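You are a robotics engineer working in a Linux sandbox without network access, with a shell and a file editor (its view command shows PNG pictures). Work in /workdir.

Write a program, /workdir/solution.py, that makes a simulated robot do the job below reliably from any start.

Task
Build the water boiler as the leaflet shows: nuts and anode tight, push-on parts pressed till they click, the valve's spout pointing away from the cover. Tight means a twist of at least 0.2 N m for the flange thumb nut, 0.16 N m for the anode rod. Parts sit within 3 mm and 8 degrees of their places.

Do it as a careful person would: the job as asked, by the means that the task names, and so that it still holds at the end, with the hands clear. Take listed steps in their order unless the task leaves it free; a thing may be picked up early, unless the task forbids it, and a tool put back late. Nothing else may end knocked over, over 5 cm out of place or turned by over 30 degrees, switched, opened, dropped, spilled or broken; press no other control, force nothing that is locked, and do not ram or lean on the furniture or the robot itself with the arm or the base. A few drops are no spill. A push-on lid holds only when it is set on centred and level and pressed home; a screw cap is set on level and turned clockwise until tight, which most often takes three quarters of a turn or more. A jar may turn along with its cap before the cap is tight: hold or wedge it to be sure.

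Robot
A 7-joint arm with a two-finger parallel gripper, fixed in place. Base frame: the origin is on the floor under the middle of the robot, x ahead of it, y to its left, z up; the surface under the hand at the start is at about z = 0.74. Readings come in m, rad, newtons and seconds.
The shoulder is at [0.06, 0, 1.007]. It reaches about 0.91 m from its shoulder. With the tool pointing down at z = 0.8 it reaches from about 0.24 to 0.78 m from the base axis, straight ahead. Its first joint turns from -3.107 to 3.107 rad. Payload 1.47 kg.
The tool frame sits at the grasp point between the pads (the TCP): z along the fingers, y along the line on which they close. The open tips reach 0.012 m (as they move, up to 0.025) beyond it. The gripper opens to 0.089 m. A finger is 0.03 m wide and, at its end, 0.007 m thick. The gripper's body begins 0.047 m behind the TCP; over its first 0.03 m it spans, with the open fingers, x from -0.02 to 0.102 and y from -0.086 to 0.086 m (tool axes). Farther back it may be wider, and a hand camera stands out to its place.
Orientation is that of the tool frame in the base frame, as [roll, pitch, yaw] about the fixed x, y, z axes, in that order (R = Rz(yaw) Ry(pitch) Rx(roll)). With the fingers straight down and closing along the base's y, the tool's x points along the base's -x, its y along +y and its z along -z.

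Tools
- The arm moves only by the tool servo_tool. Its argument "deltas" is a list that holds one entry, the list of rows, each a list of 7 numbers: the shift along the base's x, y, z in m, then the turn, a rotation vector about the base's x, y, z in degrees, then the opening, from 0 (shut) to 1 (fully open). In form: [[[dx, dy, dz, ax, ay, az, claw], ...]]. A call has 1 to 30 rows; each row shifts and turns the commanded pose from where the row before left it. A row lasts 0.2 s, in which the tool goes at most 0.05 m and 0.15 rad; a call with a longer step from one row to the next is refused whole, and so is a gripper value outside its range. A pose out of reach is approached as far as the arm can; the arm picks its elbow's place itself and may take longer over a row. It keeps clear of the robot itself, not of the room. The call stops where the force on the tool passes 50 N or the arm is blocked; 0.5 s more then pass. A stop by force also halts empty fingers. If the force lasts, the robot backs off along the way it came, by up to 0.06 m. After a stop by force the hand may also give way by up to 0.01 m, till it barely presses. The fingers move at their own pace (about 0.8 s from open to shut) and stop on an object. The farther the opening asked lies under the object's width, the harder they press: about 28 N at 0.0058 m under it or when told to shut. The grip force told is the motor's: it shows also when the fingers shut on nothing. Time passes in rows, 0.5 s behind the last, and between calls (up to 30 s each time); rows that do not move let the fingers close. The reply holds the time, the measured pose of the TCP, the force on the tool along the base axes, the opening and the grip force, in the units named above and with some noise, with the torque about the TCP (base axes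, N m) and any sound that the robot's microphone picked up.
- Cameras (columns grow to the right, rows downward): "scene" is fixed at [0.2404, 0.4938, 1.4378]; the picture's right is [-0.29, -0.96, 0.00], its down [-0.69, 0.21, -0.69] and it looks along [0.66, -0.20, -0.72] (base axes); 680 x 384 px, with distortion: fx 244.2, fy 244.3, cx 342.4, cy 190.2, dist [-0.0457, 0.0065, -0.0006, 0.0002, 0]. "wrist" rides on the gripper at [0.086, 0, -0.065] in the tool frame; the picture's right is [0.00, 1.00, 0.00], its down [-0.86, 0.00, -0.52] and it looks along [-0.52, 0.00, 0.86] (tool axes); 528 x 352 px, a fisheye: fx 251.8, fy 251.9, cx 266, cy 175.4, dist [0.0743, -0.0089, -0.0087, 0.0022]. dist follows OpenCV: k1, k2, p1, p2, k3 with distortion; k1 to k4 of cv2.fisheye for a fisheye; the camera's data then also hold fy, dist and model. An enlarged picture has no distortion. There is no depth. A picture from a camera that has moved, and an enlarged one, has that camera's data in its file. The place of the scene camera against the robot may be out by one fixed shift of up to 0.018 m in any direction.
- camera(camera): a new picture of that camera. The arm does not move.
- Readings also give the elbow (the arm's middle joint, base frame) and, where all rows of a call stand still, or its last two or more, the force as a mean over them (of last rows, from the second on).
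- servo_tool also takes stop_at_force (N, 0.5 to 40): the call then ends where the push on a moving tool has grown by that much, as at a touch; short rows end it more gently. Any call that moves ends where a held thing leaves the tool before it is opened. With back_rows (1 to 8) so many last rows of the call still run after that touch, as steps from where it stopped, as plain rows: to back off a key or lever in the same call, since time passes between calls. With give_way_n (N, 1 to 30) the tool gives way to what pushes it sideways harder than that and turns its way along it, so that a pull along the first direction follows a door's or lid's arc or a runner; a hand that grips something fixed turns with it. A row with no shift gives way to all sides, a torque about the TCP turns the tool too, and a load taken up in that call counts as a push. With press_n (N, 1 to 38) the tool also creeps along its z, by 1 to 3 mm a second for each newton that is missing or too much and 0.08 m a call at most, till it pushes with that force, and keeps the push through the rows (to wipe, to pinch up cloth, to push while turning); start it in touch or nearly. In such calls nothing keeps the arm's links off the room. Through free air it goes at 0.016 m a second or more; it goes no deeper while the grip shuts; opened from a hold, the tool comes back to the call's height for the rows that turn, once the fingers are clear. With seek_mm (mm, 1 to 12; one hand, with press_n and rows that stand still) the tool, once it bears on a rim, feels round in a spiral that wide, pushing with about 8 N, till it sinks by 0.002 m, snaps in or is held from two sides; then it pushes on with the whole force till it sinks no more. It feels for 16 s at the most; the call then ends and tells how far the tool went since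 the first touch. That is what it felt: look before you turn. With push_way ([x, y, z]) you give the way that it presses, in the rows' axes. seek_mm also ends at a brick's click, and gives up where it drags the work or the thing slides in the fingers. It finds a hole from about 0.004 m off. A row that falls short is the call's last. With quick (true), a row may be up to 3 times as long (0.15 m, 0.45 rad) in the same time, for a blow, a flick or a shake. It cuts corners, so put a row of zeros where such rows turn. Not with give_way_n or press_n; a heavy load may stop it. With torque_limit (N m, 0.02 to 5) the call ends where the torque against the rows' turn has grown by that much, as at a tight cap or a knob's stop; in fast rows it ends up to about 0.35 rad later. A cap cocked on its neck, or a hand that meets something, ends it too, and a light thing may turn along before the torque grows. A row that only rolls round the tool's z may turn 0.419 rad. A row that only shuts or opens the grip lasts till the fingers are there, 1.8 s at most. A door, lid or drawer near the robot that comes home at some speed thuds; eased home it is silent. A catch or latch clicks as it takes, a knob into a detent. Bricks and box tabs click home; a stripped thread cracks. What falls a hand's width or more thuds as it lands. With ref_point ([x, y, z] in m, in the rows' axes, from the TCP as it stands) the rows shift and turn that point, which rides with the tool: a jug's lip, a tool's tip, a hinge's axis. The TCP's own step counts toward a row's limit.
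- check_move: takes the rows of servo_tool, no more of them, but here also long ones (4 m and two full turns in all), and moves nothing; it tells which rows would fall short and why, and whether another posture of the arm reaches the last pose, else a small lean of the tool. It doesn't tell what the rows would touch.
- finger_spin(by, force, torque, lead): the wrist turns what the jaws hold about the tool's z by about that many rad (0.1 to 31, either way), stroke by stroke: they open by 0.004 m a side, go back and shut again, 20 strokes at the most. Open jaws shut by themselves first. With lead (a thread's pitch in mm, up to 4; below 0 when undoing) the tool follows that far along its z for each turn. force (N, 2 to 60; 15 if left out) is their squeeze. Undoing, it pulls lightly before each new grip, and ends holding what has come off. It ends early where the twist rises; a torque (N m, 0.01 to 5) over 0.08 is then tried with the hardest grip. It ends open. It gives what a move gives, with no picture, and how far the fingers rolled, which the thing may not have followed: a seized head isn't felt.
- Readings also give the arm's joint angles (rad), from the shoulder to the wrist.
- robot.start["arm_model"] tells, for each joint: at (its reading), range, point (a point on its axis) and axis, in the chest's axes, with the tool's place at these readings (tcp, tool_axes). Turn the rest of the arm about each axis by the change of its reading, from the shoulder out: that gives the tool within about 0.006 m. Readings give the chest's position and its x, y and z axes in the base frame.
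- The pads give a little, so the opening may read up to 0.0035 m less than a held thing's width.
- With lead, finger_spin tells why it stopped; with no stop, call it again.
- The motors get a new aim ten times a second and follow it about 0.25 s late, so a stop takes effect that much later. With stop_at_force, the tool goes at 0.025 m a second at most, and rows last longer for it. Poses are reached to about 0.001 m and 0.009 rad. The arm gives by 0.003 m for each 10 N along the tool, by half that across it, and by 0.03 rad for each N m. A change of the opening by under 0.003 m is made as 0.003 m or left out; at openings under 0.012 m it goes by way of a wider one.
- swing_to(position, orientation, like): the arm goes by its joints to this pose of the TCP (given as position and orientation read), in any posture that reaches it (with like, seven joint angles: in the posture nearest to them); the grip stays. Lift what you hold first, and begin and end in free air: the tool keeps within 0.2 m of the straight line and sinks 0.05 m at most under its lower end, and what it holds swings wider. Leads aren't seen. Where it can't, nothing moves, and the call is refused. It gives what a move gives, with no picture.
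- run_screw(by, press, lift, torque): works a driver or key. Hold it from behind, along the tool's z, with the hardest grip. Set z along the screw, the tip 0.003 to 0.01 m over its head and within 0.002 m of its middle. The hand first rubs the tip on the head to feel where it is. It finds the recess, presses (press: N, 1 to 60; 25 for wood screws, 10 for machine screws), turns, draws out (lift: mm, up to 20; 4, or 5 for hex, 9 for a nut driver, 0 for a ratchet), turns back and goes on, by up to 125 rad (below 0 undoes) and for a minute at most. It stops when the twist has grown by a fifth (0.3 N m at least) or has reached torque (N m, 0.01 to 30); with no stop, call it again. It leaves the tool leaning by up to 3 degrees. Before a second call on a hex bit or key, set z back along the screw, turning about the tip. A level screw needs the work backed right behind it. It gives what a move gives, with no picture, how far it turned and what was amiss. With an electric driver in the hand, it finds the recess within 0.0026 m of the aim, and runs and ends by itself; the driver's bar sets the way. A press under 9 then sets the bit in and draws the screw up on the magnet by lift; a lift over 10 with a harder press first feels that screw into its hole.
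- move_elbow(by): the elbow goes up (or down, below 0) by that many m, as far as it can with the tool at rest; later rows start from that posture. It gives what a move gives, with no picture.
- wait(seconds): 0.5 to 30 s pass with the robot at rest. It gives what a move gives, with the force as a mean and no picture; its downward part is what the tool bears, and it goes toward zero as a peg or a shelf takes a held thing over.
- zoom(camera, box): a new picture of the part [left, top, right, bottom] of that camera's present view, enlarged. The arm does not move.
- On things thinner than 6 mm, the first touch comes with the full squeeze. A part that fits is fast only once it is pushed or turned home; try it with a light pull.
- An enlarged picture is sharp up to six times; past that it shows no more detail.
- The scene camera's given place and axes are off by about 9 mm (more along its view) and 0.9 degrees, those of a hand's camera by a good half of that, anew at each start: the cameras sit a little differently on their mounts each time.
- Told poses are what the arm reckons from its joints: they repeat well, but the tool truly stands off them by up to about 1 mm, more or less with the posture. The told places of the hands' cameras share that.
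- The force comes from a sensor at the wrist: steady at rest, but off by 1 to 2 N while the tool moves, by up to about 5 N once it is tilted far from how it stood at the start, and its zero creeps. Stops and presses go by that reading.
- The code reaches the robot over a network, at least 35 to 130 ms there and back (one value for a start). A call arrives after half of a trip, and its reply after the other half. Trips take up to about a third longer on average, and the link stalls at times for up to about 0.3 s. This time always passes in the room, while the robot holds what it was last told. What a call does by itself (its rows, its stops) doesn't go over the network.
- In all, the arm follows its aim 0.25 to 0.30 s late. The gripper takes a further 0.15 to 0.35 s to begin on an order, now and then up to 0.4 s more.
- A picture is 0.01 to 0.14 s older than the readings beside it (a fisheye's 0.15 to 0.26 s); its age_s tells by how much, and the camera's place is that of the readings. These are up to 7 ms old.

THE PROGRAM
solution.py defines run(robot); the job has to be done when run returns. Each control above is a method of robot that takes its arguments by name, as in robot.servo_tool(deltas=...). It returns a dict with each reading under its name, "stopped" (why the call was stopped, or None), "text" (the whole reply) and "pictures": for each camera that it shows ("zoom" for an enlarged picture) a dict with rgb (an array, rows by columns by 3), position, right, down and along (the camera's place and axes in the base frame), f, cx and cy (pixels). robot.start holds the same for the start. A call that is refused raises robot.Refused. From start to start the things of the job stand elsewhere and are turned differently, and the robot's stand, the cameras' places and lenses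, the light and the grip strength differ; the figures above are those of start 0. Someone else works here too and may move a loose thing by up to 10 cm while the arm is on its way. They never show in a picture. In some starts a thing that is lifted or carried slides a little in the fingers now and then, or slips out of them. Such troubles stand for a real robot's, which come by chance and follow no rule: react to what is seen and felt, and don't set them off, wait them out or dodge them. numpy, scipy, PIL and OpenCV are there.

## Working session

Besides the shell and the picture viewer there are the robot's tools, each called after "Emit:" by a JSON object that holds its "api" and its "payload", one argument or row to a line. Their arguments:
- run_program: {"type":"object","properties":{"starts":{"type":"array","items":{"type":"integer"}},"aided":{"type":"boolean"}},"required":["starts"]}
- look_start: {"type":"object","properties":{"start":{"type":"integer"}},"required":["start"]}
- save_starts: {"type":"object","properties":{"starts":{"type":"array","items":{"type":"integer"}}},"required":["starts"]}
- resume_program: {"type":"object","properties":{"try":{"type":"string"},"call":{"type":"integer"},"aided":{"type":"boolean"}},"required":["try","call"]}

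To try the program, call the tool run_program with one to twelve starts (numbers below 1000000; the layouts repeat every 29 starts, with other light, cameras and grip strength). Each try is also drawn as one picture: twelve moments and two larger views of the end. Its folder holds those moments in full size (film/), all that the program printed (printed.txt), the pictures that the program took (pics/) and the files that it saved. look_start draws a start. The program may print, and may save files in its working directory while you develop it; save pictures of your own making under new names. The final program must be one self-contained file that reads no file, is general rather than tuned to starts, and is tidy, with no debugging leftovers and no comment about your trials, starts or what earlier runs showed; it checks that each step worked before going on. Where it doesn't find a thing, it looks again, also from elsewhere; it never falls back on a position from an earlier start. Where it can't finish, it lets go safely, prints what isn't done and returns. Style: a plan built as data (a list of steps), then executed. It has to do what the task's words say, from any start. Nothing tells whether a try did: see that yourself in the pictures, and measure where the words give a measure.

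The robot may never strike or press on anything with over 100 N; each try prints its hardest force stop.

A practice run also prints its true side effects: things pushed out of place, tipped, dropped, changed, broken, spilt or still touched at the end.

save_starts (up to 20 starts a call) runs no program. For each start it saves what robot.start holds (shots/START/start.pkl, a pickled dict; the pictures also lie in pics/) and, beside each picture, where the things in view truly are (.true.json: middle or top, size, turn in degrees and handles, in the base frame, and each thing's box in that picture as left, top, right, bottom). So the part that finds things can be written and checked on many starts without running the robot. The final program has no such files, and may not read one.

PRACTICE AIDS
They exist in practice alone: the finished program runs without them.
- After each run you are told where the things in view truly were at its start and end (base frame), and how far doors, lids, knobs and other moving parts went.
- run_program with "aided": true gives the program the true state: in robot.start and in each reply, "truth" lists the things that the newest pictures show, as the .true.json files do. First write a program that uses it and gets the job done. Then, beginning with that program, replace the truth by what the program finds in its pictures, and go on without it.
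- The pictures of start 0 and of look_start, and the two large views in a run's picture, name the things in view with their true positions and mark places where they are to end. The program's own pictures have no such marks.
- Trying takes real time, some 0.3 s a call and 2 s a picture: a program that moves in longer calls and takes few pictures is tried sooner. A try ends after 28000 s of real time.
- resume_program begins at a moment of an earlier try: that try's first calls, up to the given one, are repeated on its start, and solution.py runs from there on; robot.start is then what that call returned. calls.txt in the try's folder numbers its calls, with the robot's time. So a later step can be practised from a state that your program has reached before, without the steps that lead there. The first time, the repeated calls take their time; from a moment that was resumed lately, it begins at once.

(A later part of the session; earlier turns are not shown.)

```bash
cd /workdir && cat src/*.py > solution.py; ./lg.sh 050 253 | head -60
```

```text
 take[2] nut at [0.503 0.097 0.754] tilt 89 lean 50 -39 roll 0.0 cost 8.6 w 26.6 42.6 grip [ 5.9 0. 32.7] 
 fit[6] take nut d [ 0. -1.4 -0.7] [ 0. -0.5 -0.4] 0.71
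 held w 0.0264 16.2 f [-1. -0.1 -1.2] q [-0.01 0.61 0.47 2.77 0.51 -1.16 -0.19]
 CROSS 11 by rows False [-0.01 0.61 0.47 2.77 0.51 -1.16 -0.19]
 BY JOINTS 11 [-0.01 0.61 0.47 2.77 0.51 -1.16 -0.19] -> [-0.02 0.22 0.03 2.41 1.33 0.62 0.86] nut
SWING True [0.487 0.062 0.816] [ 0.68 -0.08 -0.73] [-0.01 0.27 0.46 2.79 0.73 -0.74 -0.12] -> [ 0.02 0.27 0.44 2.79 0.72 -0.73 -0.11]
SWING True [0.482 0.021 0.813] [ 0.53 -0.11 -0.84] [ 0.06 0.14 0.32 2.72 1.05 -0.4 -0.12] -> [ 0. 0.14 0.38 2.71 1.06 -0.4 -0.13]
SWING True [0.472 0.001 0.803] [ 0.42 -0.01 -0.91] [ 0.07 0.06 0.12 2.74 0.85 -0.13 0.32] -> [ 0.04 0.06 0.17 2.73 0.91 -0.13 0.27]
 [16] swing_to REFUSED it found no way there; nothing moved
TROUBLE[16] swing_to was refused (it found no way there; nothing moved) ['cross', 'swing_along', 'g', 'swing', 'call']
SWING False [0.474 0.015 0.816] [ 0.27 0.13 -0.95] [-0.09 -0.01 0.14 2.66 0.5 0.25 0.95] -> [ 0.04 0.06 0.17 2.73 0.91 -0.13 0.27]
 CROSS 16 by joints False [ 0.04 0.06 0.17 2.73 0.91 -0.13 0.27]
TROUBLE[16] no free way was found ['<lambda>', '_survey', 'restage', 'set_down', 'travel']
survey: no free way was found.
 fit[21] fit_held nut d [ 0.7 1.3 -0.9] [0. 0.3 0. ] 0.73
 release[23] foot [ 241.4 -124. 0.7] tilt 0.2 f [-0.4 -0.4 -0.7] 
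The boiler is built.
```

```bash
cd /workdir && cat > ex/x8.py <<'E'
def _sa(s,poses,postures):
    arm=s.arm; K=arm.kinematics; arm.fingers(arm.opening)
    for k in reversed(range(len(poses)-1,0,-3)):
        j=K.ease(postures[k],poses[k]); p=K.forward(j)[0]; q0,p0=arm.joints,arm.aim
        if not arm.swing(p,j):
            for name,jj in [('half',(q0+j)/2),('higher',K.ease(j,shift(z=.03)@p)),('next',K.ease(postures[min(k+3,len(poses)-1)],poses[min(k+3,len(poses)-1)])),('plain',postures[k]*.3+j*.7)]:
                print(name); 
                if arm.swing(K.forward(jj)[0],jj): print('back'); arm.swing(p0,q0)
            print('rows',s.cruise(p),arm.joints.round(2))
    return s.cruise(poses[-1])
Pilot.swing_along=_sa
E
./mk.sh ex/hook.py ex/res.py ex/x8.py
```

```text
(no output)
```

Emit:
{"api": "resume_program", "payload": {
  "try": "048_start253",
  "call": 462
}}

```text
start 253: the program ran to its end; ended at 752 s after 35 calls; force stops 0; side effects: none; picture: runs/051_start253/film.png
truly, at the start (base frame, m): boiler tank middle [0.429, 0.355, 0.812], turned -43.0 degrees; flange gasket middle [0.651, 0.357, 0.746], turned 94.0 degrees; heating element middle [0.631, -0.019, 0.794], turned -49.0 degrees; insulating bush middle [0.015, 0.623, 0.746], turned 28.0 degrees; insulating bush middle [0.251, 0.31, 0.746], turned -159.0 degrees; insulating bush middle [0.046, 0.524, 0.746], turned 123.0 degrees; insulating bush middle [0.057, 0.678, 0.746], turned 13.0 degrees; red pipe collar middle [0.159, 0.536, 0.745], turned 78.0 degrees; blue pipe collar middle [0.112, 0.613, 0.745], turned 12.0 degrees; flange thumb nut middle [0.797, 0.209, 0.747], turned -81.0 degrees; flange thumb nut middle [0.351, 0.235, 0.747], turned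 160.0 degrees; flange thumb nut middle [0.482, 0.143, 0.747], turned -43.0 degrees; flange thumb nut middle [0.566, 0.124, 0.747], turned 13.0 degrees; rod thermostat middle [0.568, 0.47, 0.759], turned -127.0 degrees; terminal cover middle [0.341, 0.622, 0.779], turned -40.0 degrees; thermostat knob middle [0.188, 0.439, 0.749], turned 159.0 degrees
truly, at the end (base frame, m): boiler tank middle [0.429, 0.355, 0.812], turned -43.0 degrees; flange gasket middle [0.378, 0.403, 0.846], turned 112.0 degrees; heating element middle [0.378, 0.403, 0.831], turned 47.0 degrees; insulating bush middle [0.318, 0.399, 0.862], turned -15.0 degrees; insulating bush middle [0.38, 0.343, 0.862], turned 38.0 degrees; insulating bush middle [0.375, 0.461, 0.862], turned 73.0 degrees; insulating bush middle [0.436, 0.404, 0.862], turned -30.0 degrees; red pipe collar middle [0.159, 0.536, 0.745], turned 78.0 degrees; blue pipe collar middle [0.112, 0.613, 0.745], turned 12.0 degrees; flange thumb nut middle [0.797, 0.209, 0.747], turned -81.0 degrees; flange thumb nut middle [0.351, 0.235, 0.747], turned 160.0 degrees; flange thumb nut middle [0.52, 0.101, 0.747], turned -7.0 degrees; flange thumb nut middle [0.661, 0.091, 0.747], turned 22.0 degrees; rod thermostat middle [0.568, 0.47, 0.759], turned -127.0 degrees; terminal cover middle [0.341, 0.622, 0.779], turned -40.0 degrees; thermostat knob middle [0.188, 0.439, 0.749], turned 159.0 degrees
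```

```bash
cd /workdir && cat src/*.py > solution.py; ./lg.sh 051 253 | head -60
```

```text
 take[2] nut at [0.503 0.097 0.754] tilt 89 lean 50 -39 roll 0.0 cost 8.6 w 26.6 42.6 grip [ 5.9 0. 32.7] 
 fit[6] take nut d [ 0.1 -1.4 -0.6] [ 0. -0.6 -0.3] 0.69
 held w 0.0264 16.9 f [-1. -0.2 -1. ] q [ 0. 0.61 0.45 2.77 0.49 -1.15 -0.17]
 CROSS 11 by rows False [ 0. 0.61 0.45 2.77 0.49 -1.15 -0.17]
 BY JOINTS 11 [ 0. 0.61 0.45 2.77 0.49 -1.15 -0.17] -> [-0.02 0.22 0.03 2.41 1.33 0.61 0.86] nut
SWING True [0.487 0.061 0.816] [ 0.68 -0.08 -0.73] [ 0.01 0.27 0.44 2.8 0.71 -0.74 -0.1 ] -> [ 0.04 0.27 0.41 2.8 0.7 -0.73 -0.09]
SWING True [0.483 0.019 0.813] [ 0.53 -0.12 -0.84] [ 0.07 0.14 0.3 2.72 1.04 -0.4 -0.11] -> [ 0.03 0.14 0.35 2.72 1.04 -0.41 -0.12]
SWING True [ 0.472 -0. 0.803] [ 0.43 -0.01 -0.9 ] [ 0.09 0.06 0.11 2.74 0.86 -0.13 0.31] -> [ 0.07 0.06 0.14 2.73 0.92 -0.14 0.26]
 [16] swing_to REFUSED it found no way there; nothing moved
TROUBLE[16] swing_to was refused (it found no way there; nothing moved) ['cross', '_sa', 'g', 'swing', 'call']
SWING False [0.473 0.014 0.816] [ 0.27 0.13 -0.96] [-0.09 -0.02 0.14 2.66 0.49 0.25 0.96] -> [ 0.07 0.06 0.14 2.73 0.92 -0.14 0.26]
half
SWING True [0.479 0.014 0.809] [ 0.36 0.09 -0.93] [-0.01 0.02 0.14 2.69 0.71 0.05 0.61] -> [0.12 0.02 0.01 2.69 0.73 0.06 0.59]
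back
SWING True [ 0.472 -0. 0.803] [ 0.43 -0.01 -0.9 ] [ 0.07 0.06 0.14 2.73 0.92 -0.14 0.26] -> [ 0.11 0.06 0.09 2.74 0.84 -0.14 0.33]
higher
 [18] swing_to REFUSED it found no way there; nothing moved
TROUBLE[18] swing_to was refused (it found no way there; nothing moved) ['cross', '_sa', 'g', 'swing', 'call']
SWING False [0.473 0.014 0.845] [ 0.27 0.13 -0.95] [-0.11 -0.11 0.14 2.65 0.42 0.35 1.02] -> [ 0.11 0.06 0.09 2.74 0.84 -0.14 0.33]
next
 [18] swing_to REFUSED it found no way there; nothing moved
TROUBLE[18] swing_to was refused (it found no way there; nothing moved) ['cross', '_sa', 'g', 'swing', 'call']
SWING False [0.486 0.046 0.817] [ 0.24 0.33 -0.91] [-0.02 0.05 0.07 2.54 0.88 0.43 0.98] -> [ 0.11 0.06 0.09 2.74 0.84 -0.14 0.33]
plain
SWING True [0.481 0.019 0.791] [ 0.27 0.14 -0.95] [-0.07 0.1 0.15 2.62 0.66 0.17 0.82] -> [-0.01 0.1 0.1 2.62 0.65 0.18 0.83]
back
SWING True [ 0.472 -0. 0.803] [ 0.43 -0.01 -0.9 ] [ 0.07 0.06 0.14 2.73 0.92 -0.14 0.26] -> [ 0.07 0.06 0.11 2.75 0.76 -0.14 0.4 ]
rows True [ 0.14 -0.02 -0.09 2.66 0.49 0.24 0.96]
SWING True [0.486 0.046 0.817] [ 0.24 0.33 -0.91] [-0.02 0.05 0.07 2.54 0.88 0.43 0.98] -> [ 0.13 0.05 -0.09 2.54 0.89 0.43 0.97]
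SWING True [0.513 0.086 0.816] [ 0.28 0.57 -0.77] [-0.02 0.17 0.03 2.42 1.28 0.63 0.92] -> [-0.02 0.17 0.03 2.42 1.28 0.63 0.92]
 CROSS 25 by joints True [-0.02 0.22 0.04 2.41 1.34 0.61 0.85]
 fit[27] fit_held nut d [ 0.5 0.9 -0.6] [-0.4 0.1 -0. ] 0.69
 -> held d [ 0. -0.1 -0.5] [-0.4 0.1 -0. ]
 [29] sv {'stop_at_force': 4} f [-0.3, -0.5, -0.3] w 0.0264 17.0 | stopped in row 3 touch
 foot [ 241.2 -124.3 -0.4]
 release[29] foot [ 241.2 -124.3 -0.4] tilt 0.1 f [-0.3 -0.5 -0.3] 
The boiler is built.
```

```bash
cd /workdir && python3 - <<'E'
from ed import *
swap('src/75_pilot.py','    def swing_along','    def reach','''    def swing_along(self, poses, postures):
        """Goes along the poses in short swings, each to about its posture; returns whether it got to their end.

        A stretch over which the swing is refused is gone by rows.
        """
        arm = self.arm
        arm.fingers(arm.opening)
        for k in reversed(range(len(poses) - 1, 0, -3)):
            joints = arm.kinematics.ease(postures[k], poses[k])
            pose = arm.kinematics.forward(joints)[0]
            has_swung = arm.swing(pose, joints)
            self.check_hold()
            if not has_swung and (arm.stopped or not self.cruise(pose)):
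                return False
        return self.cruise(poses[-1])

''')
E
cat src/*.py > solution.py && python3 -m py_compile solution.py && rm -rf src_052 && cp -r src src_052 && md5sum solution.py && awk 'length>140' solution.py | wc -l
```

```text
dfe4e0e15c6b6b827318cffb2d34ca5e  solution.py
3
```

Emit:
{"api": "run_program", "payload": {
  "starts": [265,266,267,268,269,270,271,272,273,274,282,289]
}}

```text
start 265: the program ran to its end; ended at 13 s after 7 calls; force stops 0; side effects: none; picture: runs/052_start265/film.png
truly, at the start (base frame, m): boiler tank middle [0.419, 0.453, 0.812], turned -56.0 degrees; flange gasket middle [0.394, 0.14, 0.746], turned 162.0 degrees; heating element middle [0.615, 0.06, 0.794], turned -68.0 degrees; insulating bush middle [0.148, 0.782, 0.746], turned -1.0 degrees; insulating bush middle [0.272, 0.301, 0.746], turned 47.0 degrees; insulating bush middle [0.172, 0.365, 0.746], turned 32.0 degrees; insulating bush middle [0.145, 0.52, 0.746], turned -69.0 degrees; red pipe collar middle [0.046, 0.516, 0.745], turned 67.0 degrees; blue pipe collar middle [0.172, 0.632, 0.745], turned -41.0 degrees; flange thumb nut middle [0.69, 0.262, 0.747], turned -139.0 degrees; flange thumb nut middle [0.726, 0.126, 0.747], turned 130.0 degrees; flange thumb nut middle [0.487, 0.17, 0.747], turned -15.0 degrees; flange thumb nut middle [0.53, 0.225, 0.747], turned 39.0 degrees; rod thermostat middle [0.659, 0.372, 0.759], turned -165.0 degrees; terminal cover middle [0.252, 0.693, 0.779], turned -44.0 degrees; thermostat knob middle [0.098, 0.464, 0.749], turned -117.0 degrees
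truly, at the end (base frame, m): boiler tank middle [0.419, 0.453, 0.812], turned -56.0 degrees; flange gasket middle [0.394, 0.14, 0.746], turned 162.0 degrees; heating element middle [0.615, 0.06, 0.794], turned -68.0 degrees; insulating bush middle [0.148, 0.782, 0.746], turned -1.0 degrees; insulating bush middle [0.272, 0.301, 0.746], turned 47.0 degrees; insulating bush middle [0.172, 0.365, 0.746], turned 32.0 degrees; insulating bush middle [0.145, 0.52, 0.746], turned -69.0 degrees; red pipe collar middle [0.046, 0.516, 0.745], turned 67.0 degrees; blue pipe collar middle [0.172, 0.632, 0.745], turned -41.0 degrees; flange thumb nut middle [0.69, 0.262, 0.747], turned -139.0 degrees; flange thumb nut middle [0.726, 0.126, 0.747], turned 130.0 degrees; flange thumb nut middle [0.487, 0.17, 0.747], turned -15.0 degrees; flange thumb nut middle [0.53, 0.225, 0.747], turned 39.0 degrees; rod thermostat middle [0.659, 0.372, 0.759], turned -165.0 degrees; terminal cover middle [0.252, 0.693, 0.779], turned -44.0 degrees; thermostat knob middle [0.098, 0.464, 0.749], turned -117.0 degrees
survey: 'NoneType' object is not subscriptable.
survey: 'NoneType' object is not subscriptable.
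survey: 'NoneType' object is not subscriptable.
survey: 'NoneType' object is not subscriptable.
survey: 'NoneType' object is not subscriptable.
survey: 'NoneType' object is not subscriptable.
Not done: gasket, element, bush, bush, bush, bush, nut, nut, nut, nut, anode, thermostat, anode cap, cover, lamp, knob, blue collar, red collar, pipe cap, valve

start 266: the program ran to its end; ended at 14 s after 7 calls; force stops 0; side effects: none; picture: runs/052_start266/film.png
truly, at the start (base frame, m): boiler tank middle [0.477, 0.067, 0.812], turned -86.0 degrees; flange gasket middle [0.318, -0.149, 0.746], turned 163.0 degrees; heating element middle [0.367, -0.358, 0.794], turned -93.0 degrees; insulating bush middle [0.455, 0.408, 0.746], turned -165.0 degrees; insulating bush middle [0.321, 0.176, 0.746], turned -101.0 degrees; insulating bush middle [0.41, 0.441, 0.746], turned -42.0 degrees; insulating bush middle [0.278, 0.39, 0.746], turned -150.0 degrees; blue pipe collar middle [0.296, 0.285, 0.745], turned -158.0 degrees; flange thumb nut middle [0.64, -0.122, 0.747], turned -172.0 degrees; flange thumb nut middle [0.635, -0.05, 0.747], turned -157.0 degrees; flange thumb nut middle [0.327, 0.033, 0.747], turned -58.0 degrees; rod thermostat middle [0.469, -0.248, 0.759], turned -89.0 degrees; terminal cover middle [0.589, 0.351, 0.779], turned -116.0 degrees; thermostat knob middle [0.327, 0.125, 0.749], turned 143.0 degrees; anode rod middle [0.609, -0.23, 0.751], turned 19.0 degrees; anode cap middle [0.416, 0.295, 0.753], turned 48.0 degrees
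truly, at the end (base frame, m): boiler tank middle [0.477, 0.067, 0.812], turned -86.0 degrees; flange gasket middle [0.318, -0.149, 0.746], turned 163.0 degrees; heating element middle [0.367, -0.358, 0.794], turned -93.0 degrees; insulating bush middle [0.455, 0.408, 0.746], turned -165.0 degrees; insulating bush middle [0.321, 0.176, 0.746], turned -101.0 degrees; insulating bush middle [0.41, 0.441, 0.746], turned -42.0 degrees; insulating bush middle [0.278, 0.39, 0.746], turned -150.0 degrees; red pipe collar middle [0.612, 0.173, 0.745], turned -158.0 degrees; blue pipe collar middle [0.296, 0.285, 0.745], turned -158.0 degrees; flange thumb nut middle [0.64, -0.122, 0.747], turned -172.0 degrees; flange thumb nut middle [0.635, -0.05, 0.747], turned -157.0 degrees; flange thumb nut middle [0.327, 0.033, 0.747], turned -58.0 degrees; flange thumb nut middle [0.61, -0.422, 0.747], turned -91.0 degrees; rod thermostat middle [0.469, -0.248, 0.759], turned -89.0 degrees; terminal cover middle [0.589, 0.351, 0.779], turned -116.0 degrees; thermostat knob middle [0.327, 0.125, 0.749], turned 143.0 degrees
survey: 'NoneType' object is not subscriptable.
survey: 'NoneType' object is not subscriptable.
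survey: 'NoneType' object is not subscriptable.
survey: 'NoneType' object is not subscriptable.
survey: 'NoneType' object is not subscriptable.
survey: 'NoneType' object is not subscriptable.
Not done: gasket, element, bush, bush, bush, bush, nut, nut, nut, nut, anode, thermostat, anode cap, cover, lamp, knob, blue collar, red collar, pipe cap, valve

start 267: the program ran to its end; ended at 17 s after 7 calls; force stops 0; side effects: none; picture: runs/052_start267/film.png
truly, at the start (base frame, m): boiler tank middle [0.457, 0.309, 0.812], turned -52.0 degrees; flange gasket middle [0.585, -0.032, 0.746], turned -85.0 degrees; heating element middle [0.654, -0.133, 0.794], turned -58.0 degrees; insulating bush middle [0.397, 0.169, 0.746], turned 170.0 degrees; insulating bush middle [0.322, 0.498, 0.746], turned 9.0 degrees; insulating bush middle [0.161, 0.45, 0.746], turned 169.0 degrees; insulating bush middle [0.295, 0.752, 0.746], turned -36.0 degrees; red pipe collar middle [0.153, 0.556, 0.745], turned -114.0 degrees; blue pipe collar middle [0.045, 0.621, 0.745], turned 85.0 degrees; flange thumb nut middle [0.517, 0.055, 0.747], turned -39.0 degrees; flange thumb nut middle [0.773, 0.105, 0.747], turned 127.0 degrees; flange thumb nut middle [0.411, 0.088, 0.747], turned 52.0 degrees; flange thumb nut middle [0.822, -0.011, 0.747], turned -146.0 degrees; rod thermostat middle [0.604, 0.389, 0.759], turned -100.0 degrees; terminal cover middle [0.39, 0.654, 0.779], turned 48.0 degrees; thermostat knob middle [0.21, 0.601, 0.749], turned 25.0 degrees
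truly, at the end (base frame, m): boiler tank middle [0.457, 0.309, 0.812], turned -52.0 degrees; flange gasket middle [0.585, -0.032, 0.746], turned -85.0 degrees; heating element middle [0.654, -0.133, 0.794], turned -58.0 degrees; insulating bush middle [0.397, 0.169, 0.746], turned 170.0 degrees; insulating bush middle [0.322, 0.498, 0.746], turned 9.0 degrees; insulating bush middle [0.161, 0.45, 0.746], turned 169.0 degrees; insulating bush middle [0.295, 0.752, 0.746], turned -36.0 degrees; red pipe collar middle [0.153, 0.556, 0.745], turned -114.0 degrees; blue pipe collar middle [0.045, 0.621, 0.745], turned 85.0 degrees; flange thumb nut middle [0.517, 0.055, 0.747], turned -39.0 degrees; flange thumb nut middle [0.773, 0.105, 0.747], turned 127.0 degrees; flange thumb nut middle [0.411, 0.088, 0.747], turned 52.0 degrees; flange thumb nut middle [0.822, -0.011, 0.747], turned -146.0 degrees; rod thermostat middle [0.604, 0.389, 0.759], turned -100.0 degrees; terminal cover middle [0.39, 0.654, 0.779], turned 48.0 degrees; thermostat knob middle [0.21, 0.601, 0.749], turned 25.0 degrees
survey: 'NoneType' object is not subscriptable.
survey: 'NoneType' object is not subscriptable.
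survey: 'NoneType' object is not subscriptable.
survey: 'NoneType' object is not subscriptable.
survey: 'NoneType' object is not subscriptable.
survey: 'NoneType' object is not subscriptable.
Not done: gasket, element, bush, bush, bush, bush, nut, nut, nut, nut, anode, thermostat, anode cap, cover, lamp, knob, blue collar, red collar, pipe cap, valve

start 268: the program ran to its end; ended at 15 s after 7 calls; force stops 0; side effects: none; picture: runs/052_start268/film.png
truly, at the start (base frame, m): boiler tank middle [0.501, 0.052, 0.812], turned -95.0 degrees; flange gasket middle [0.583, -0.29, 0.746], turned 132.0 degrees; heating element middle [0.3, -0.368, 0.794], turned -95.0 degrees; insulating bush middle [0.65, 0.162, 0.746], turned 111.0 degrees; insulating bush middle [0.397, 0.206, 0.746], turned -104.0 degrees; insulating bush middle [0.312, 0.225, 0.746], turned 117.0 degrees; insulating bush middle [0.416, 0.248, 0.746], turned 98.0 degrees; red pipe collar middle [0.316, 0.03, 0.745], turned 105.0 degrees; blue pipe collar middle [0.398, 0.303, 0.745], turned -47.0 degrees; flange thumb nut middle [0.335, -0.049, 0.747], turned -56.0 degrees; flange thumb nut middle [0.653, -0.324, 0.747], turned -105.0 degrees; flange thumb nut middle [0.281, -0.253, 0.747], turned 64.0 degrees; flange thumb nut middle [0.294, -0.175, 0.747], turned -69.0 degrees; rod thermostat middle [0.423, -0.31, 0.759], turned 96.0 degrees; terminal cover middle [0.567, 0.315, 0.779], turned -81.0 degrees; thermostat knob middle [0.329, 0.282, 0.749], turned 23.0 degrees
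truly, at the end (base frame, m): boiler tank middle [0.501, 0.052, 0.812], turned -95.0 degrees; flange gasket middle [0.583, -0.29, 0.746], turned 132.0 degrees; heating element middle [0.3, -0.368, 0.794], turned -95.0 degrees; insulating bush middle [0.65, 0.162, 0.746], turned 111.0 degrees; insulating bush middle [0.397, 0.206, 0.746], turned -104.0 degrees; insulating bush middle [0.312, 0.225, 0.746], turned 117.0 degrees; red pipe collar middle [0.316, 0.03, 0.745], turned 105.0 degrees; blue pipe collar middle [0.398, 0.303, 0.745], turned -47.0 degrees; flange thumb nut middle [0.335, -0.049, 0.747], turned -56.0 degrees; flange thumb nut middle [0.653, -0.324, 0.747], turned -105.0 degrees; flange thumb nut middle [0.281, -0.253, 0.747], turned 64.0 degrees; flange thumb nut middle [0.294, -0.175, 0.747], turned -69.0 degrees; rod thermostat middle [0.423, -0.31, 0.759], turned 96.0 degrees; terminal cover middle [0.567, 0.315, 0.779], turned -81.0 degrees; thermostat knob middle [0.329, 0.282, 0.749], turned 23.0 degrees; anode rod middle [0.608, -0.132, 0.752], turned 127.0 degrees
survey: 'NoneType' object is not subscriptable.
survey: 'NoneType' object is not subscriptable.
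survey: 'NoneType' object is not subscriptable.
survey: 'NoneType' object is not subscriptable.
survey: 'NoneType' object is not subscriptable.
survey: 'NoneType' object is not subscriptable.
Not done: gasket, element, bush, bush, bush, bush, nut, nut, nut, nut, anode, thermostat, anode cap, cover, lamp, knob, blue collar, red collar, pipe cap, valve

start 269: the program ran to its end; ended at 15 s after 7 calls; force stops 0; side effects: none; picture: runs/052_start269/film.png
truly, at the start (base frame, m): boiler tank middle [0.602, 0.026, 0.812], turned 96.0 degrees; flange gasket middle [0.534, -0.445, 0.746], turned 47.0 degrees; heating element middle [0.359, -0.444, 0.794], turned -98.0 degrees; insulating bush middle [0.403, 0.31, 0.746], turned -52.0 degrees; insulating bush middle [0.319, 0.426, 0.746], turned 27.0 degrees; insulating bush middle [0.321, 0.565, 0.746], turned -136.0 degrees; insulating bush middle [0.455, 0.139, 0.746], turned -5.0 degrees; red pipe collar middle [0.36, 0.224, 0.745], turned 13.0 degrees; blue pipe collar middle [0.728, 0.306, 0.745], turned -125.0 degrees; flange thumb nut middle [0.355, -0.054, 0.747], turned -20.0 degrees; flange thumb nut middle [0.454, 0.062, 0.747], turned -9.0 degrees; flange thumb nut middle [0.327, 0.045, 0.747], turned -94.0 degrees; flange thumb nut middle [0.341, -0.105, 0.747], turned 176.0 degrees; rod thermostat middle [0.831, -0.388, 0.759], turned 43.0 degrees; terminal cover middle [0.562, 0.297, 0.779], turned -97.0 degrees; thermostat knob middle [0.506, 0.502, 0.749], turned -87.0 degrees
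truly, at the end (base frame, m): boiler tank middle [0.602, 0.026, 0.812], turned 96.0 degrees; flange gasket middle [0.534, -0.445, 0.746], turned 47.0 degrees; heating element middle [0.359, -0.444, 0.794], turned -98.0 degrees; insulating bush middle [0.403, 0.31, 0.746], turned -52.0 degrees; insulating bush middle [0.319, 0.426, 0.746], turned 27.0 degrees; insulating bush middle [0.321, 0.565, 0.746], turned -136.0 degrees; insulating bush middle [0.455, 0.139, 0.746], turned -5.0 degrees; red pipe collar middle [0.36, 0.224, 0.745], turned 13.0 degrees; blue pipe collar middle [0.728, 0.306, 0.745], turned -125.0 degrees; flange thumb nut middle [0.355, -0.054, 0.747], turned -20.0 degrees; flange thumb nut middle [0.454, 0.062, 0.747], turned -9.0 degrees; flange thumb nut middle [0.327, 0.045, 0.747], turned -94.0 degrees; flange thumb nut middle [0.341, -0.105, 0.747], turned 176.0 degrees; rod thermostat middle [0.831, -0.388, 0.759], turned 43.0 degrees; terminal cover middle [0.562, 0.297, 0.779], turned -97.0 degrees; thermostat knob middle [0.506, 0.502, 0.749], turned -87.0 degrees
survey: 'NoneType' object is not subscriptable.
survey: 'NoneType' object is not subscriptable.
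survey: 'NoneType' object is not subscriptable.
survey: 'NoneType' object is not subscriptable.
survey: 'NoneType' object is not subscriptable.
survey: 'NoneType' object is not subscriptable.
Not done: gasket, element, bush, bush, bush, bush, nut, nut, nut, nut, anode, thermostat, anode cap, cover, lamp, knob, blue collar, red collar, pipe cap, valve

start 270: the program ran to its end; ended at 17 s after 7 calls; force stops 0; side effects: none; picture: runs/052_start270/film.png
truly, at the start (base frame, m): boiler tank middle [0.394, 0.362, 0.812], turned -52.0 degrees; flange gasket middle [0.427, 0.069, 0.746], turned 40.0 degrees; heating element middle [0.54, -0.043, 0.794], turned -45.0 degrees; insulating bush middle [0.248, 0.286, 0.746], turned 76.0 degrees; insulating bush middle [0.074, 0.52, 0.746], turned -167.0 degrees; insulating bush middle [0.138, 0.694, 0.746], turned 5.0 degrees; insulating bush middle [0.214, 0.477, 0.746], turned -40.0 degrees; red pipe collar middle [0.075, 0.671, 0.745], turned 61.0 degrees; blue pipe collar middle [0.157, 0.319, 0.745], turned -173.0 degrees; flange thumb nut middle [0.516, 0.062, 0.747], turned -96.0 degrees; flange thumb nut middle [0.653, 0.266, 0.747], turned -174.0 degrees; flange thumb nut middle [0.753, 0.161, 0.747], turned -30.0 degrees; flange thumb nut middle [0.314, 0.168, 0.747], turned 9.0 degrees; rod thermostat middle [0.744, 0.034, 0.759], turned -165.0 degrees; terminal cover middle [0.285, 0.618, 0.779], turned -59.0 degrees; thermostat knob middle [0.038, 0.618, 0.749], turned -49.0 degrees
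truly, at the end (base frame, m): boiler tank middle [0.394, 0.362, 0.812], turned -52.0 degrees; flange gasket middle [0.427, 0.069, 0.746], turned 40.0 degrees; heating element middle [0.54, -0.043, 0.794], turned -45.0 degrees; insulating bush middle [0.248, 0.286, 0.746], turned 76.0 degrees; insulating bush middle [0.074, 0.52, 0.746], turned -167.0 degrees; insulating bush middle [0.138, 0.694, 0.746], turned 5.0 degrees; insulating bush middle [0.214, 0.477, 0.746], turned -40.0 degrees; red pipe collar middle [0.075, 0.671, 0.745], turned 61.0 degrees; blue pipe collar middle [0.157, 0.319, 0.745], turned -173.0 degrees; flange thumb nut middle [0.516, 0.062, 0.747], turned -96.0 degrees; flange thumb nut middle [0.653, 0.266, 0.747], turned -174.0 degrees; flange thumb nut middle [0.753, 0.161, 0.747], turned -30.0 degrees; flange thumb nut middle [0.314, 0.168, 0.747], turned 9.0 degrees; rod thermostat middle [0.744, 0.034, 0.759], turned -165.0 degrees; terminal cover middle [0.285, 0.618, 0.779], turned -59.0 degrees; thermostat knob middle [0.038, 0.618, 0.749], turned -49.0 degrees
survey: 'NoneType' object is not subscriptable.
survey: 'NoneType' object is not subscriptable.
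survey: 'NoneType' object is not subscriptable.
survey: 'NoneType' object is not subscriptable.
survey: 'NoneType' object is not subscriptable.
survey: 'NoneType' object is not subscriptable.
Not done: gasket, element, bush, bush, bush, bush, nut, nut, nut, nut, anode, thermostat, anode cap, cover, lamp, knob, blue collar, red collar, pipe cap, valve

start 271: the program ran to its end; ended at 15 s after 7 calls; force stops 0; side effects: none; picture: runs/052_start271/film.png
truly, at the start (base frame, m): boiler tank middle [0.44, -0.071, 0.812], turned 21.0 degrees; flange gasket middle [0.374, -0.269, 0.746], turned -82.0 degrees; heating element middle [0.56, -0.527, 0.787], turned 165.0 degrees; insulating bush middle [0.25, 0.098, 0.746], turned 65.0 degrees; insulating bush middle [0.438, 0.311, 0.746], turned -130.0 degrees; insulating bush middle [0.339, 0.233, 0.746], turned 107.0 degrees; insulating bush middle [0.312, 0.41, 0.746], turned 63.0 degrees; red pipe collar middle [0.417, 0.391, 0.745], turned 63.0 degrees; blue pipe collar middle [0.256, 0.423, 0.745], turned -120.0 degrees; flange thumb nut middle [0.457, -0.362, 0.747], turned -27.0 degrees; flange thumb nut middle [0.708, -0.295, 0.747], turned -124.0 degrees; flange thumb nut middle [0.371, -0.382, 0.747], turned 4.0 degrees; flange thumb nut middle [0.289, -0.301, 0.747], turned -13.0 degrees; rod thermostat middle [0.595, -0.222, 0.759], turned -65.0 degrees; terminal cover middle [0.472, 0.215, 0.779], turned -175.0 degrees; thermostat knob middle [0.266, 0.313, 0.749], turned 129.0 degrees
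truly, at the end (base frame, m): boiler tank middle [0.44, -0.071, 0.812], turned 21.0 degrees; flange gasket middle [0.374, -0.269, 0.746], turned -82.0 degrees; heating element middle [0.56, -0.527, 0.787], turned 165.0 degrees; insulating bush middle [0.25, 0.098, 0.746], turned 65.0 degrees; insulating bush middle [0.438, 0.311, 0.746], turned -130.0 degrees; insulating bush middle [0.339, 0.233, 0.746], turned 107.0 degrees; insulating bush middle [0.312, 0.41, 0.746], turned 63.0 degrees; red pipe collar middle [0.417, 0.391, 0.745], turned 63.0 degrees; blue pipe collar middle [0.256, 0.423, 0.745], turned -120.0 degrees; flange thumb nut middle [0.457, -0.362, 0.747], turned -27.0 degrees; flange thumb nut middle [0.708, -0.295, 0.747], turned -124.0 degrees; flange thumb nut middle [0.371, -0.382, 0.747], turned 4.0 degrees; flange thumb nut middle [0.289, -0.301, 0.747], turned -13.0 degrees; rod thermostat middle [0.595, -0.222, 0.759], turned -65.0 degrees; terminal cover middle [0.472, 0.215, 0.779], turned -175.0 degrees; thermostat knob middle [0.266, 0.313, 0.749], turned 129.0 degrees
survey: 'NoneType' object is not subscriptable.
survey: 'NoneType' object is not subscriptable.
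survey: 'NoneType' object is not subscriptable.
survey: 'NoneType' object is not subscriptable.
survey: 'NoneType' object is not subscriptable.
survey: 'NoneType' object is not subscriptable.
Not done: gasket, element, bush, bush, bush, bush, nut, nut, nut, nut, anode, thermostat, anode cap, cover, lamp, knob, blue collar, red collar, pipe cap, valve

start 272: the program ran to its end; ended at 15 s after 7 calls; force stops 0; side effects: none; picture: runs/052_start272/film.png
truly, at the start (base frame, m): boiler tank middle [0.437, -0.014, 0.812], turned 4.0 degrees; flange gasket middle [0.366, -0.174, 0.746], turned -28.0 degrees; heating element middle [0.344, -0.419, 0.794], turned -91.0 degrees; insulating bush middle [0.651, -0.006, 0.746], turned 55.0 degrees; insulating bush middle [0.603, 0.164, 0.746], turned -133.0 degrees; insulating bush middle [0.33, 0.141, 0.746], turned -29.0 degrees; insulating bush middle [0.484, 0.134, 0.746], turned 63.0 degrees; red pipe collar middle [0.372, 0.402, 0.745], turned -41.0 degrees; blue pipe collar middle [0.528, 0.42, 0.745], turned 136.0 degrees; flange thumb nut middle [0.307, -0.27, 0.747], turned -89.0 degrees; flange thumb nut middle [0.392, -0.268, 0.747], turned -123.0 degrees; flange thumb nut middle [0.257, -0.452, 0.747], turned -95.0 degrees; flange thumb nut middle [0.431, -0.483, 0.747], turned -96.0 degrees; rod thermostat middle [0.631, -0.276, 0.759], turned 47.0 degrees; terminal cover middle [0.513, 0.285, 0.779], turned 166.0 degrees; thermostat knob middle [0.66, 0.488, 0.749], turned -177.0 degrees
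truly, at the end (base frame, m): boiler tank middle [0.437, -0.014, 0.812], turned 4.0 degrees; flange gasket middle [0.366, -0.174, 0.746], turned -28.0 degrees; heating element middle [0.344, -0.419, 0.794], turned -91.0 degrees; insulating bush middle [0.651, -0.006, 0.746], turned 55.0 degrees; insulating bush middle [0.603, 0.164, 0.746], turned -133.0 degrees; insulating bush middle [0.33, 0.141, 0.746], turned -29.0 degrees; insulating bush middle [0.484, 0.134, 0.746], turned 63.0 degrees; red pipe collar middle [0.372, 0.402, 0.745], turned -41.0 degrees; blue pipe collar middle [0.528, 0.42, 0.745], turned 136.0 degrees; flange thumb nut middle [0.307, -0.27, 0.747], turned -89.0 degrees; flange thumb nut middle [0.392, -0.268, 0.747], turned -123.0 degrees; flange thumb nut middle [0.257, -0.452, 0.747], turned -95.0 degrees; flange thumb nut middle [0.431, -0.483, 0.747], turned -96.0 degrees; rod thermostat middle [0.631, -0.276, 0.759], turned 47.0 degrees; terminal cover middle [0.513, 0.285, 0.779], turned 166.0 degrees; thermostat knob middle [0.66, 0.488, 0.749], turned -177.0 degrees
survey: 'NoneType' object is not subscriptable.
survey: 'NoneType' object is not subscriptable.
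survey: 'NoneType' object is not subscriptable.
survey: 'NoneType' object is not subscriptable.
survey: 'NoneType' object is not subscriptable.
survey: 'NoneType' object is not subscriptable.
Not done: gasket, element, bush, bush, bush, bush, nut, nut, nut, nut, anode, thermostat, anode cap, cover, lamp, knob, blue collar, red collar, pipe cap, valve

start 273: the program ran to its end; ended at 16 s after 7 calls; force stops 0; side effects: none; picture: runs/052_start273/film.png
truly, at the start (base frame, m): boiler tank middle [0.506, 0.128, 0.812], turned -91.0 degrees; flange gasket middle [0.7, -0.177, 0.746], turned -84.0 degrees; heating element middle [0.408, -0.315, 0.794], turned -87.0 degrees; insulating bush middle [0.629, 0.271, 0.746], turned 151.0 degrees; insulating bush middle [0.327, 0.401, 0.746], turned -41.0 degrees; insulating bush middle [0.277, 0.462, 0.746], turned -57.0 degrees; insulating bush middle [0.439, 0.41, 0.746], turned 18.0 degrees; red pipe collar middle [0.372, 0.623, 0.745], turned 37.0 degrees; blue pipe collar middle [0.613, 0.523, 0.745], turned 95.0 degrees; flange thumb nut middle [0.508, -0.226, 0.747], turned 0.0 degrees; flange thumb nut middle [0.334, 0.005, 0.747], turned 4.0 degrees; flange thumb nut middle [0.641, -0.353, 0.747], turned -141.0 degrees; flange thumb nut middle [0.55, -0.428, 0.747], turned 23.0 degrees; rod thermostat middle [0.526, -0.283, 0.759], turned 116.0 degrees; terminal cover middle [0.658, 0.422, 0.779], turned 102.0 degrees; thermostat knob middle [0.408, 0.344, 0.749], turned -27.0 degrees
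truly, at the end (base frame, m): boiler tank middle [0.506, 0.128, 0.812], turned -91.0 degrees; flange gasket middle [0.7, -0.177, 0.746], turned -84.0 degrees; heating element middle [0.408, -0.315, 0.794], turned -87.0 degrees; insulating bush middle [0.629, 0.271, 0.746], turned 151.0 degrees; insulating bush middle [0.327, 0.401, 0.746], turned -41.0 degrees; insulating bush middle [0.277, 0.462, 0.746], turned -57.0 degrees; insulating bush middle [0.439, 0.41, 0.746], turned 18.0 degrees; red pipe collar middle [0.372, 0.623, 0.745], turned 37.0 degrees; blue pipe collar middle [0.613, 0.523, 0.745], turned 95.0 degrees; flange thumb nut middle [0.508, -0.226, 0.747], turned 0.0 degrees; flange thumb nut middle [0.334, 0.005, 0.747], turned 4.0 degrees; flange thumb nut middle [0.641, -0.353, 0.747], turned -141.0 degrees; flange thumb nut middle [0.55, -0.428, 0.747], turned 23.0 degrees; rod thermostat middle [0.526, -0.283, 0.759], turned 116.0 degrees; terminal cover middle [0.658, 0.422, 0.779], turned 102.0 degrees; thermostat knob middle [0.408, 0.344, 0.749], turned -27.0 degrees
survey: 'NoneType' object is not subscriptable.
survey: 'NoneType' object is not subscriptable.
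survey: 'NoneType' object is not subscriptable.
survey: 'NoneType' object is not subscriptable.
survey: 'NoneType' object is not subscriptable.
survey: 'NoneType' object is not subscriptable.
Not done: gasket, element, bush, bush, bush, bush, nut, nut, nut, nut, anode, thermostat, anode cap, cover, lamp, knob, blue collar, red collar, pipe cap, valve

start 274: the program ran to its end; ended at 17 s after 7 calls; force stops 0; side effects: none; picture: runs/052_start274/film.png
truly, at the start (base frame, m): boiler tank middle [0.433, 0.348, 0.812], turned -43.0 degrees; flange gasket middle [0.476, 0.089, 0.746], turned 67.0 degrees; heating element middle [0.757, -0.002, 0.794], turned -57.0 degrees; insulating bush middle [0.4, 0.211, 0.746], turned -151.0 degrees; insulating bush middle [0.595, 0.425, 0.746], turned 31.0 degrees; insulating bush middle [0.223, 0.492, 0.746], turned 101.0 degrees; insulating bush middle [0.33, 0.512, 0.746], turned 118.0 degrees; red pipe collar middle [0.249, 0.731, 0.745], turned -53.0 degrees; blue pipe collar middle [0.177, 0.414, 0.745], turned -32.0 degrees; flange thumb nut middle [0.284, 0.279, 0.747], turned -144.0 degrees; flange thumb nut middle [0.36, 0.17, 0.747], turned -116.0 degrees; flange thumb nut middle [0.704, 0.264, 0.747], turned -1.0 degrees; flange thumb nut middle [0.79, 0.251, 0.747], turned 132.0 degrees; rod thermostat middle [0.54, 0.154, 0.759], turned -145.0 degrees; terminal cover middle [0.433, 0.668, 0.779], turned 132.0 degrees; thermostat knob middle [0.106, 0.598, 0.749], turned 163.0 degrees
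truly, at the end (base frame, m): boiler tank middle [0.433, 0.348, 0.812], turned -43.0 degrees; flange gasket middle [0.476, 0.089, 0.746], turned 67.0 degrees; heating element middle [0.757, -0.002, 0.794], turned -57.0 degrees; insulating bush middle [0.4, 0.211, 0.746], turned -151.0 degrees; insulating bush middle [0.595, 0.425, 0.746], turned 31.0 degrees; insulating bush middle [0.223, 0.492, 0.746], turned 101.0 degrees; insulating bush middle [0.33, 0.512, 0.746], turned 118.0 degrees; red pipe collar middle [0.249, 0.731, 0.745], turned -53.0 degrees; blue pipe collar middle [0.177, 0.414, 0.745], turned -32.0 degrees; flange thumb nut middle [0.284, 0.279, 0.747], turned -144.0 degrees; flange thumb nut middle [0.36, 0.17, 0.747], turned -116.0 degrees; flange thumb nut middle [0.704, 0.264, 0.747], turned -1.0 degrees; flange thumb nut middle [0.79, 0.251, 0.747], turned 132.0 degrees; rod thermostat middle [0.54, 0.154, 0.759], turned -145.0 degrees; terminal cover middle [0.433, 0.668, 0.779], turned 132.0 degrees; thermostat knob middle [0.106, 0.598, 0.749], turned 163.0 degrees
survey: 'NoneType' object is not subscriptable.
survey: 'NoneType' object is not subscriptable.
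survey: 'NoneType' object is not subscriptable.
survey: 'NoneType' object is not subscriptable.
survey: 'NoneType' object is not subscriptable.
survey: 'NoneType' object is not subscriptable.
Not done: gasket, element, bush, bush, bush, bush, nut, nut, nut, nut, anode, thermostat, anode cap, cover, lamp, knob, blue collar, red collar, pipe cap, valve

start 282: the program ran to its end; ended at 15 s after 7 calls; force stops 0; side effects: none; picture: runs/052_start282/film.png
truly, at the start (base frame, m): boiler tank middle [0.429, 0.355, 0.812], turned -43.0 degrees; flange gasket middle [0.651, 0.357, 0.746], turned 94.0 degrees; heating element middle [0.631, -0.019, 0.794], turned -49.0 degrees; insulating bush middle [0.015, 0.623, 0.746], turned 28.0 degrees; insulating bush middle [0.251, 0.31, 0.746], turned -159.0 degrees; insulating bush middle [0.046, 0.524, 0.746], turned 123.0 degrees; insulating bush middle [0.057, 0.678, 0.746], turned 13.0 degrees; red pipe collar middle [0.159, 0.536, 0.745], turned 78.0 degrees; blue pipe collar middle [0.112, 0.613, 0.745], turned 12.0 degrees; flange thumb nut middle [0.797, 0.209, 0.747], turned -81.0 degrees; flange thumb nut middle [0.351, 0.235, 0.747], turned 160.0 degrees; flange thumb nut middle [0.482, 0.143, 0.747], turned -43.0 degrees; flange thumb nut middle [0.566, 0.124, 0.747], turned 13.0 degrees; rod thermostat middle [0.568, 0.47, 0.759], turned -127.0 degrees; terminal cover middle [0.341, 0.622, 0.779], turned -40.0 degrees; thermostat knob middle [0.188, 0.439, 0.749], turned 159.0 degrees
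truly, at the end (base frame, m): boiler tank middle [0.429, 0.355, 0.812], turned -43.0 degrees; flange gasket middle [0.651, 0.357, 0.746], turned 94.0 degrees; heating element middle [0.631, -0.019, 0.794], turned -49.0 degrees; insulating bush middle [0.015, 0.623, 0.746], turned 28.0 degrees; insulating bush middle [0.251, 0.31, 0.746], turned -159.0 degrees; insulating bush middle [0.046, 0.524, 0.746], turned 123.0 degrees; insulating bush middle [0.057, 0.678, 0.746], turned 13.0 degrees; red pipe collar middle [0.159, 0.536, 0.745], turned 78.0 degrees; blue pipe collar middle [0.112, 0.613, 0.745], turned 12.0 degrees; flange thumb nut middle [0.797, 0.209, 0.747], turned -81.0 degrees; flange thumb nut middle [0.351, 0.235, 0.747], turned 160.0 degrees; flange thumb nut middle [0.482, 0.143, 0.747], turned -43.0 degrees; flange thumb nut middle [0.566, 0.124, 0.747], turned 13.0 degrees; rod thermostat middle [0.568, 0.47, 0.759], turned -127.0 degrees; terminal cover middle [0.341, 0.622, 0.779], turned -40.0 degrees; thermostat knob middle [0.188, 0.439, 0.749], turned 159.0 degrees
survey: 'NoneType' object is not subscriptable.
survey: 'NoneType' object is not subscriptable.
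survey: 'NoneType' object is not subscriptable.
survey: 'NoneType' object is not subscriptable.
survey: 'NoneType' object is not subscriptable.
survey: 'NoneType' object is not subscriptable.
Not done: gasket, element, bush, bush, bush, bush, nut, nut, nut, nut, anode, thermostat, anode cap, cover, lamp, knob, blue collar, red collar, pipe cap, valve

start 289: the program ran to its end; ended at 12 s after 7 calls; force stops 0; side effects: none; picture: runs/052_start289/film.png
truly, at the start (base frame, m): boiler tank middle [0.364, 0.358, 0.812], turned -43.0 degrees; flange gasket middle [0.47, 0.117, 0.746], turned -159.0 degrees; heating element middle [0.642, 0.018, 0.794], turned -58.0 degrees; insulating bush middle [0.224, 0.206, 0.746], turned 167.0 degrees; insulating bush middle [0.425, 0.551, 0.746], turned 88.0 degrees; insulating bush middle [0.287, 0.265, 0.746], turned -139.0 degrees; insulating bush middle [0.356, 0.555, 0.746], turned -160.0 degrees; red pipe collar middle [0.242, 0.286, 0.745], turned 46.0 degrees; blue pipe collar middle [0.064, 0.735, 0.745], turned 138.0 degrees; flange thumb nut middle [0.46, 0.472, 0.747], turned -114.0 degrees; flange thumb nut middle [0.558, 0.379, 0.747], turned -21.0 degrees; flange thumb nut middle [0.52, 0.18, 0.747], turned 40.0 degrees; flange thumb nut middle [0.818, 0.173, 0.747], turned 76.0 degrees; rod thermostat middle [0.319, 0.152, 0.759], turned -109.0 degrees; terminal cover middle [0.2, 0.582, 0.779], turned -141.0 degrees; thermostat knob middle [-0.026, 0.494, 0.749], turned 76.0 degrees
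truly, at the end (base frame, m): boiler tank middle [0.364, 0.358, 0.812], turned -43.0 degrees; flange gasket middle [0.47, 0.117, 0.746], turned -159.0 degrees; heating element middle [0.642, 0.018, 0.794], turned -58.0 degrees; insulating bush middle [0.224, 0.206, 0.746], turned 167.0 degrees; insulating bush middle [0.425, 0.551, 0.746], turned 88.0 degrees; insulating bush middle [0.287, 0.265, 0.746], turned -139.0 degrees; insulating bush middle [0.356, 0.555, 0.746], turned -160.0 degrees; red pipe collar middle [0.242, 0.286, 0.745], turned 46.0 degrees; blue pipe collar middle [0.064, 0.735, 0.745], turned 138.0 degrees; flange thumb nut middle [0.46, 0.472, 0.747], turned -114.0 degrees; flange thumb nut middle [0.558, 0.379, 0.747], turned -21.0 degrees; flange thumb nut middle [0.52, 0.18, 0.747], turned 40.0 degrees; flange thumb nut middle [0.818, 0.173, 0.747], turned 76.0 degrees; rod thermostat middle [0.319, 0.152, 0.759], turned -109.0 degrees; terminal cover middle [0.2, 0.582, 0.779], turned -141.0 degrees; thermostat knob middle [-0.026, 0.494, 0.749], turned 76.0 degrees
survey: 'NoneType' object is not subscriptable.
survey: 'NoneType' object is not subscriptable.
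survey: 'NoneType' object is not subscriptable.
survey: 'NoneType' object is not subscriptable.
survey: 'NoneType' object is not subscriptable.
survey: 'NoneType' object is not subscriptable.
Not done: gasket, element, bush, bush, bush, bush, nut, nut, nut, nut, anode, thermostat, anode cap, cover, lamp, knob, blue collar, red collar, pipe cap, valve
```

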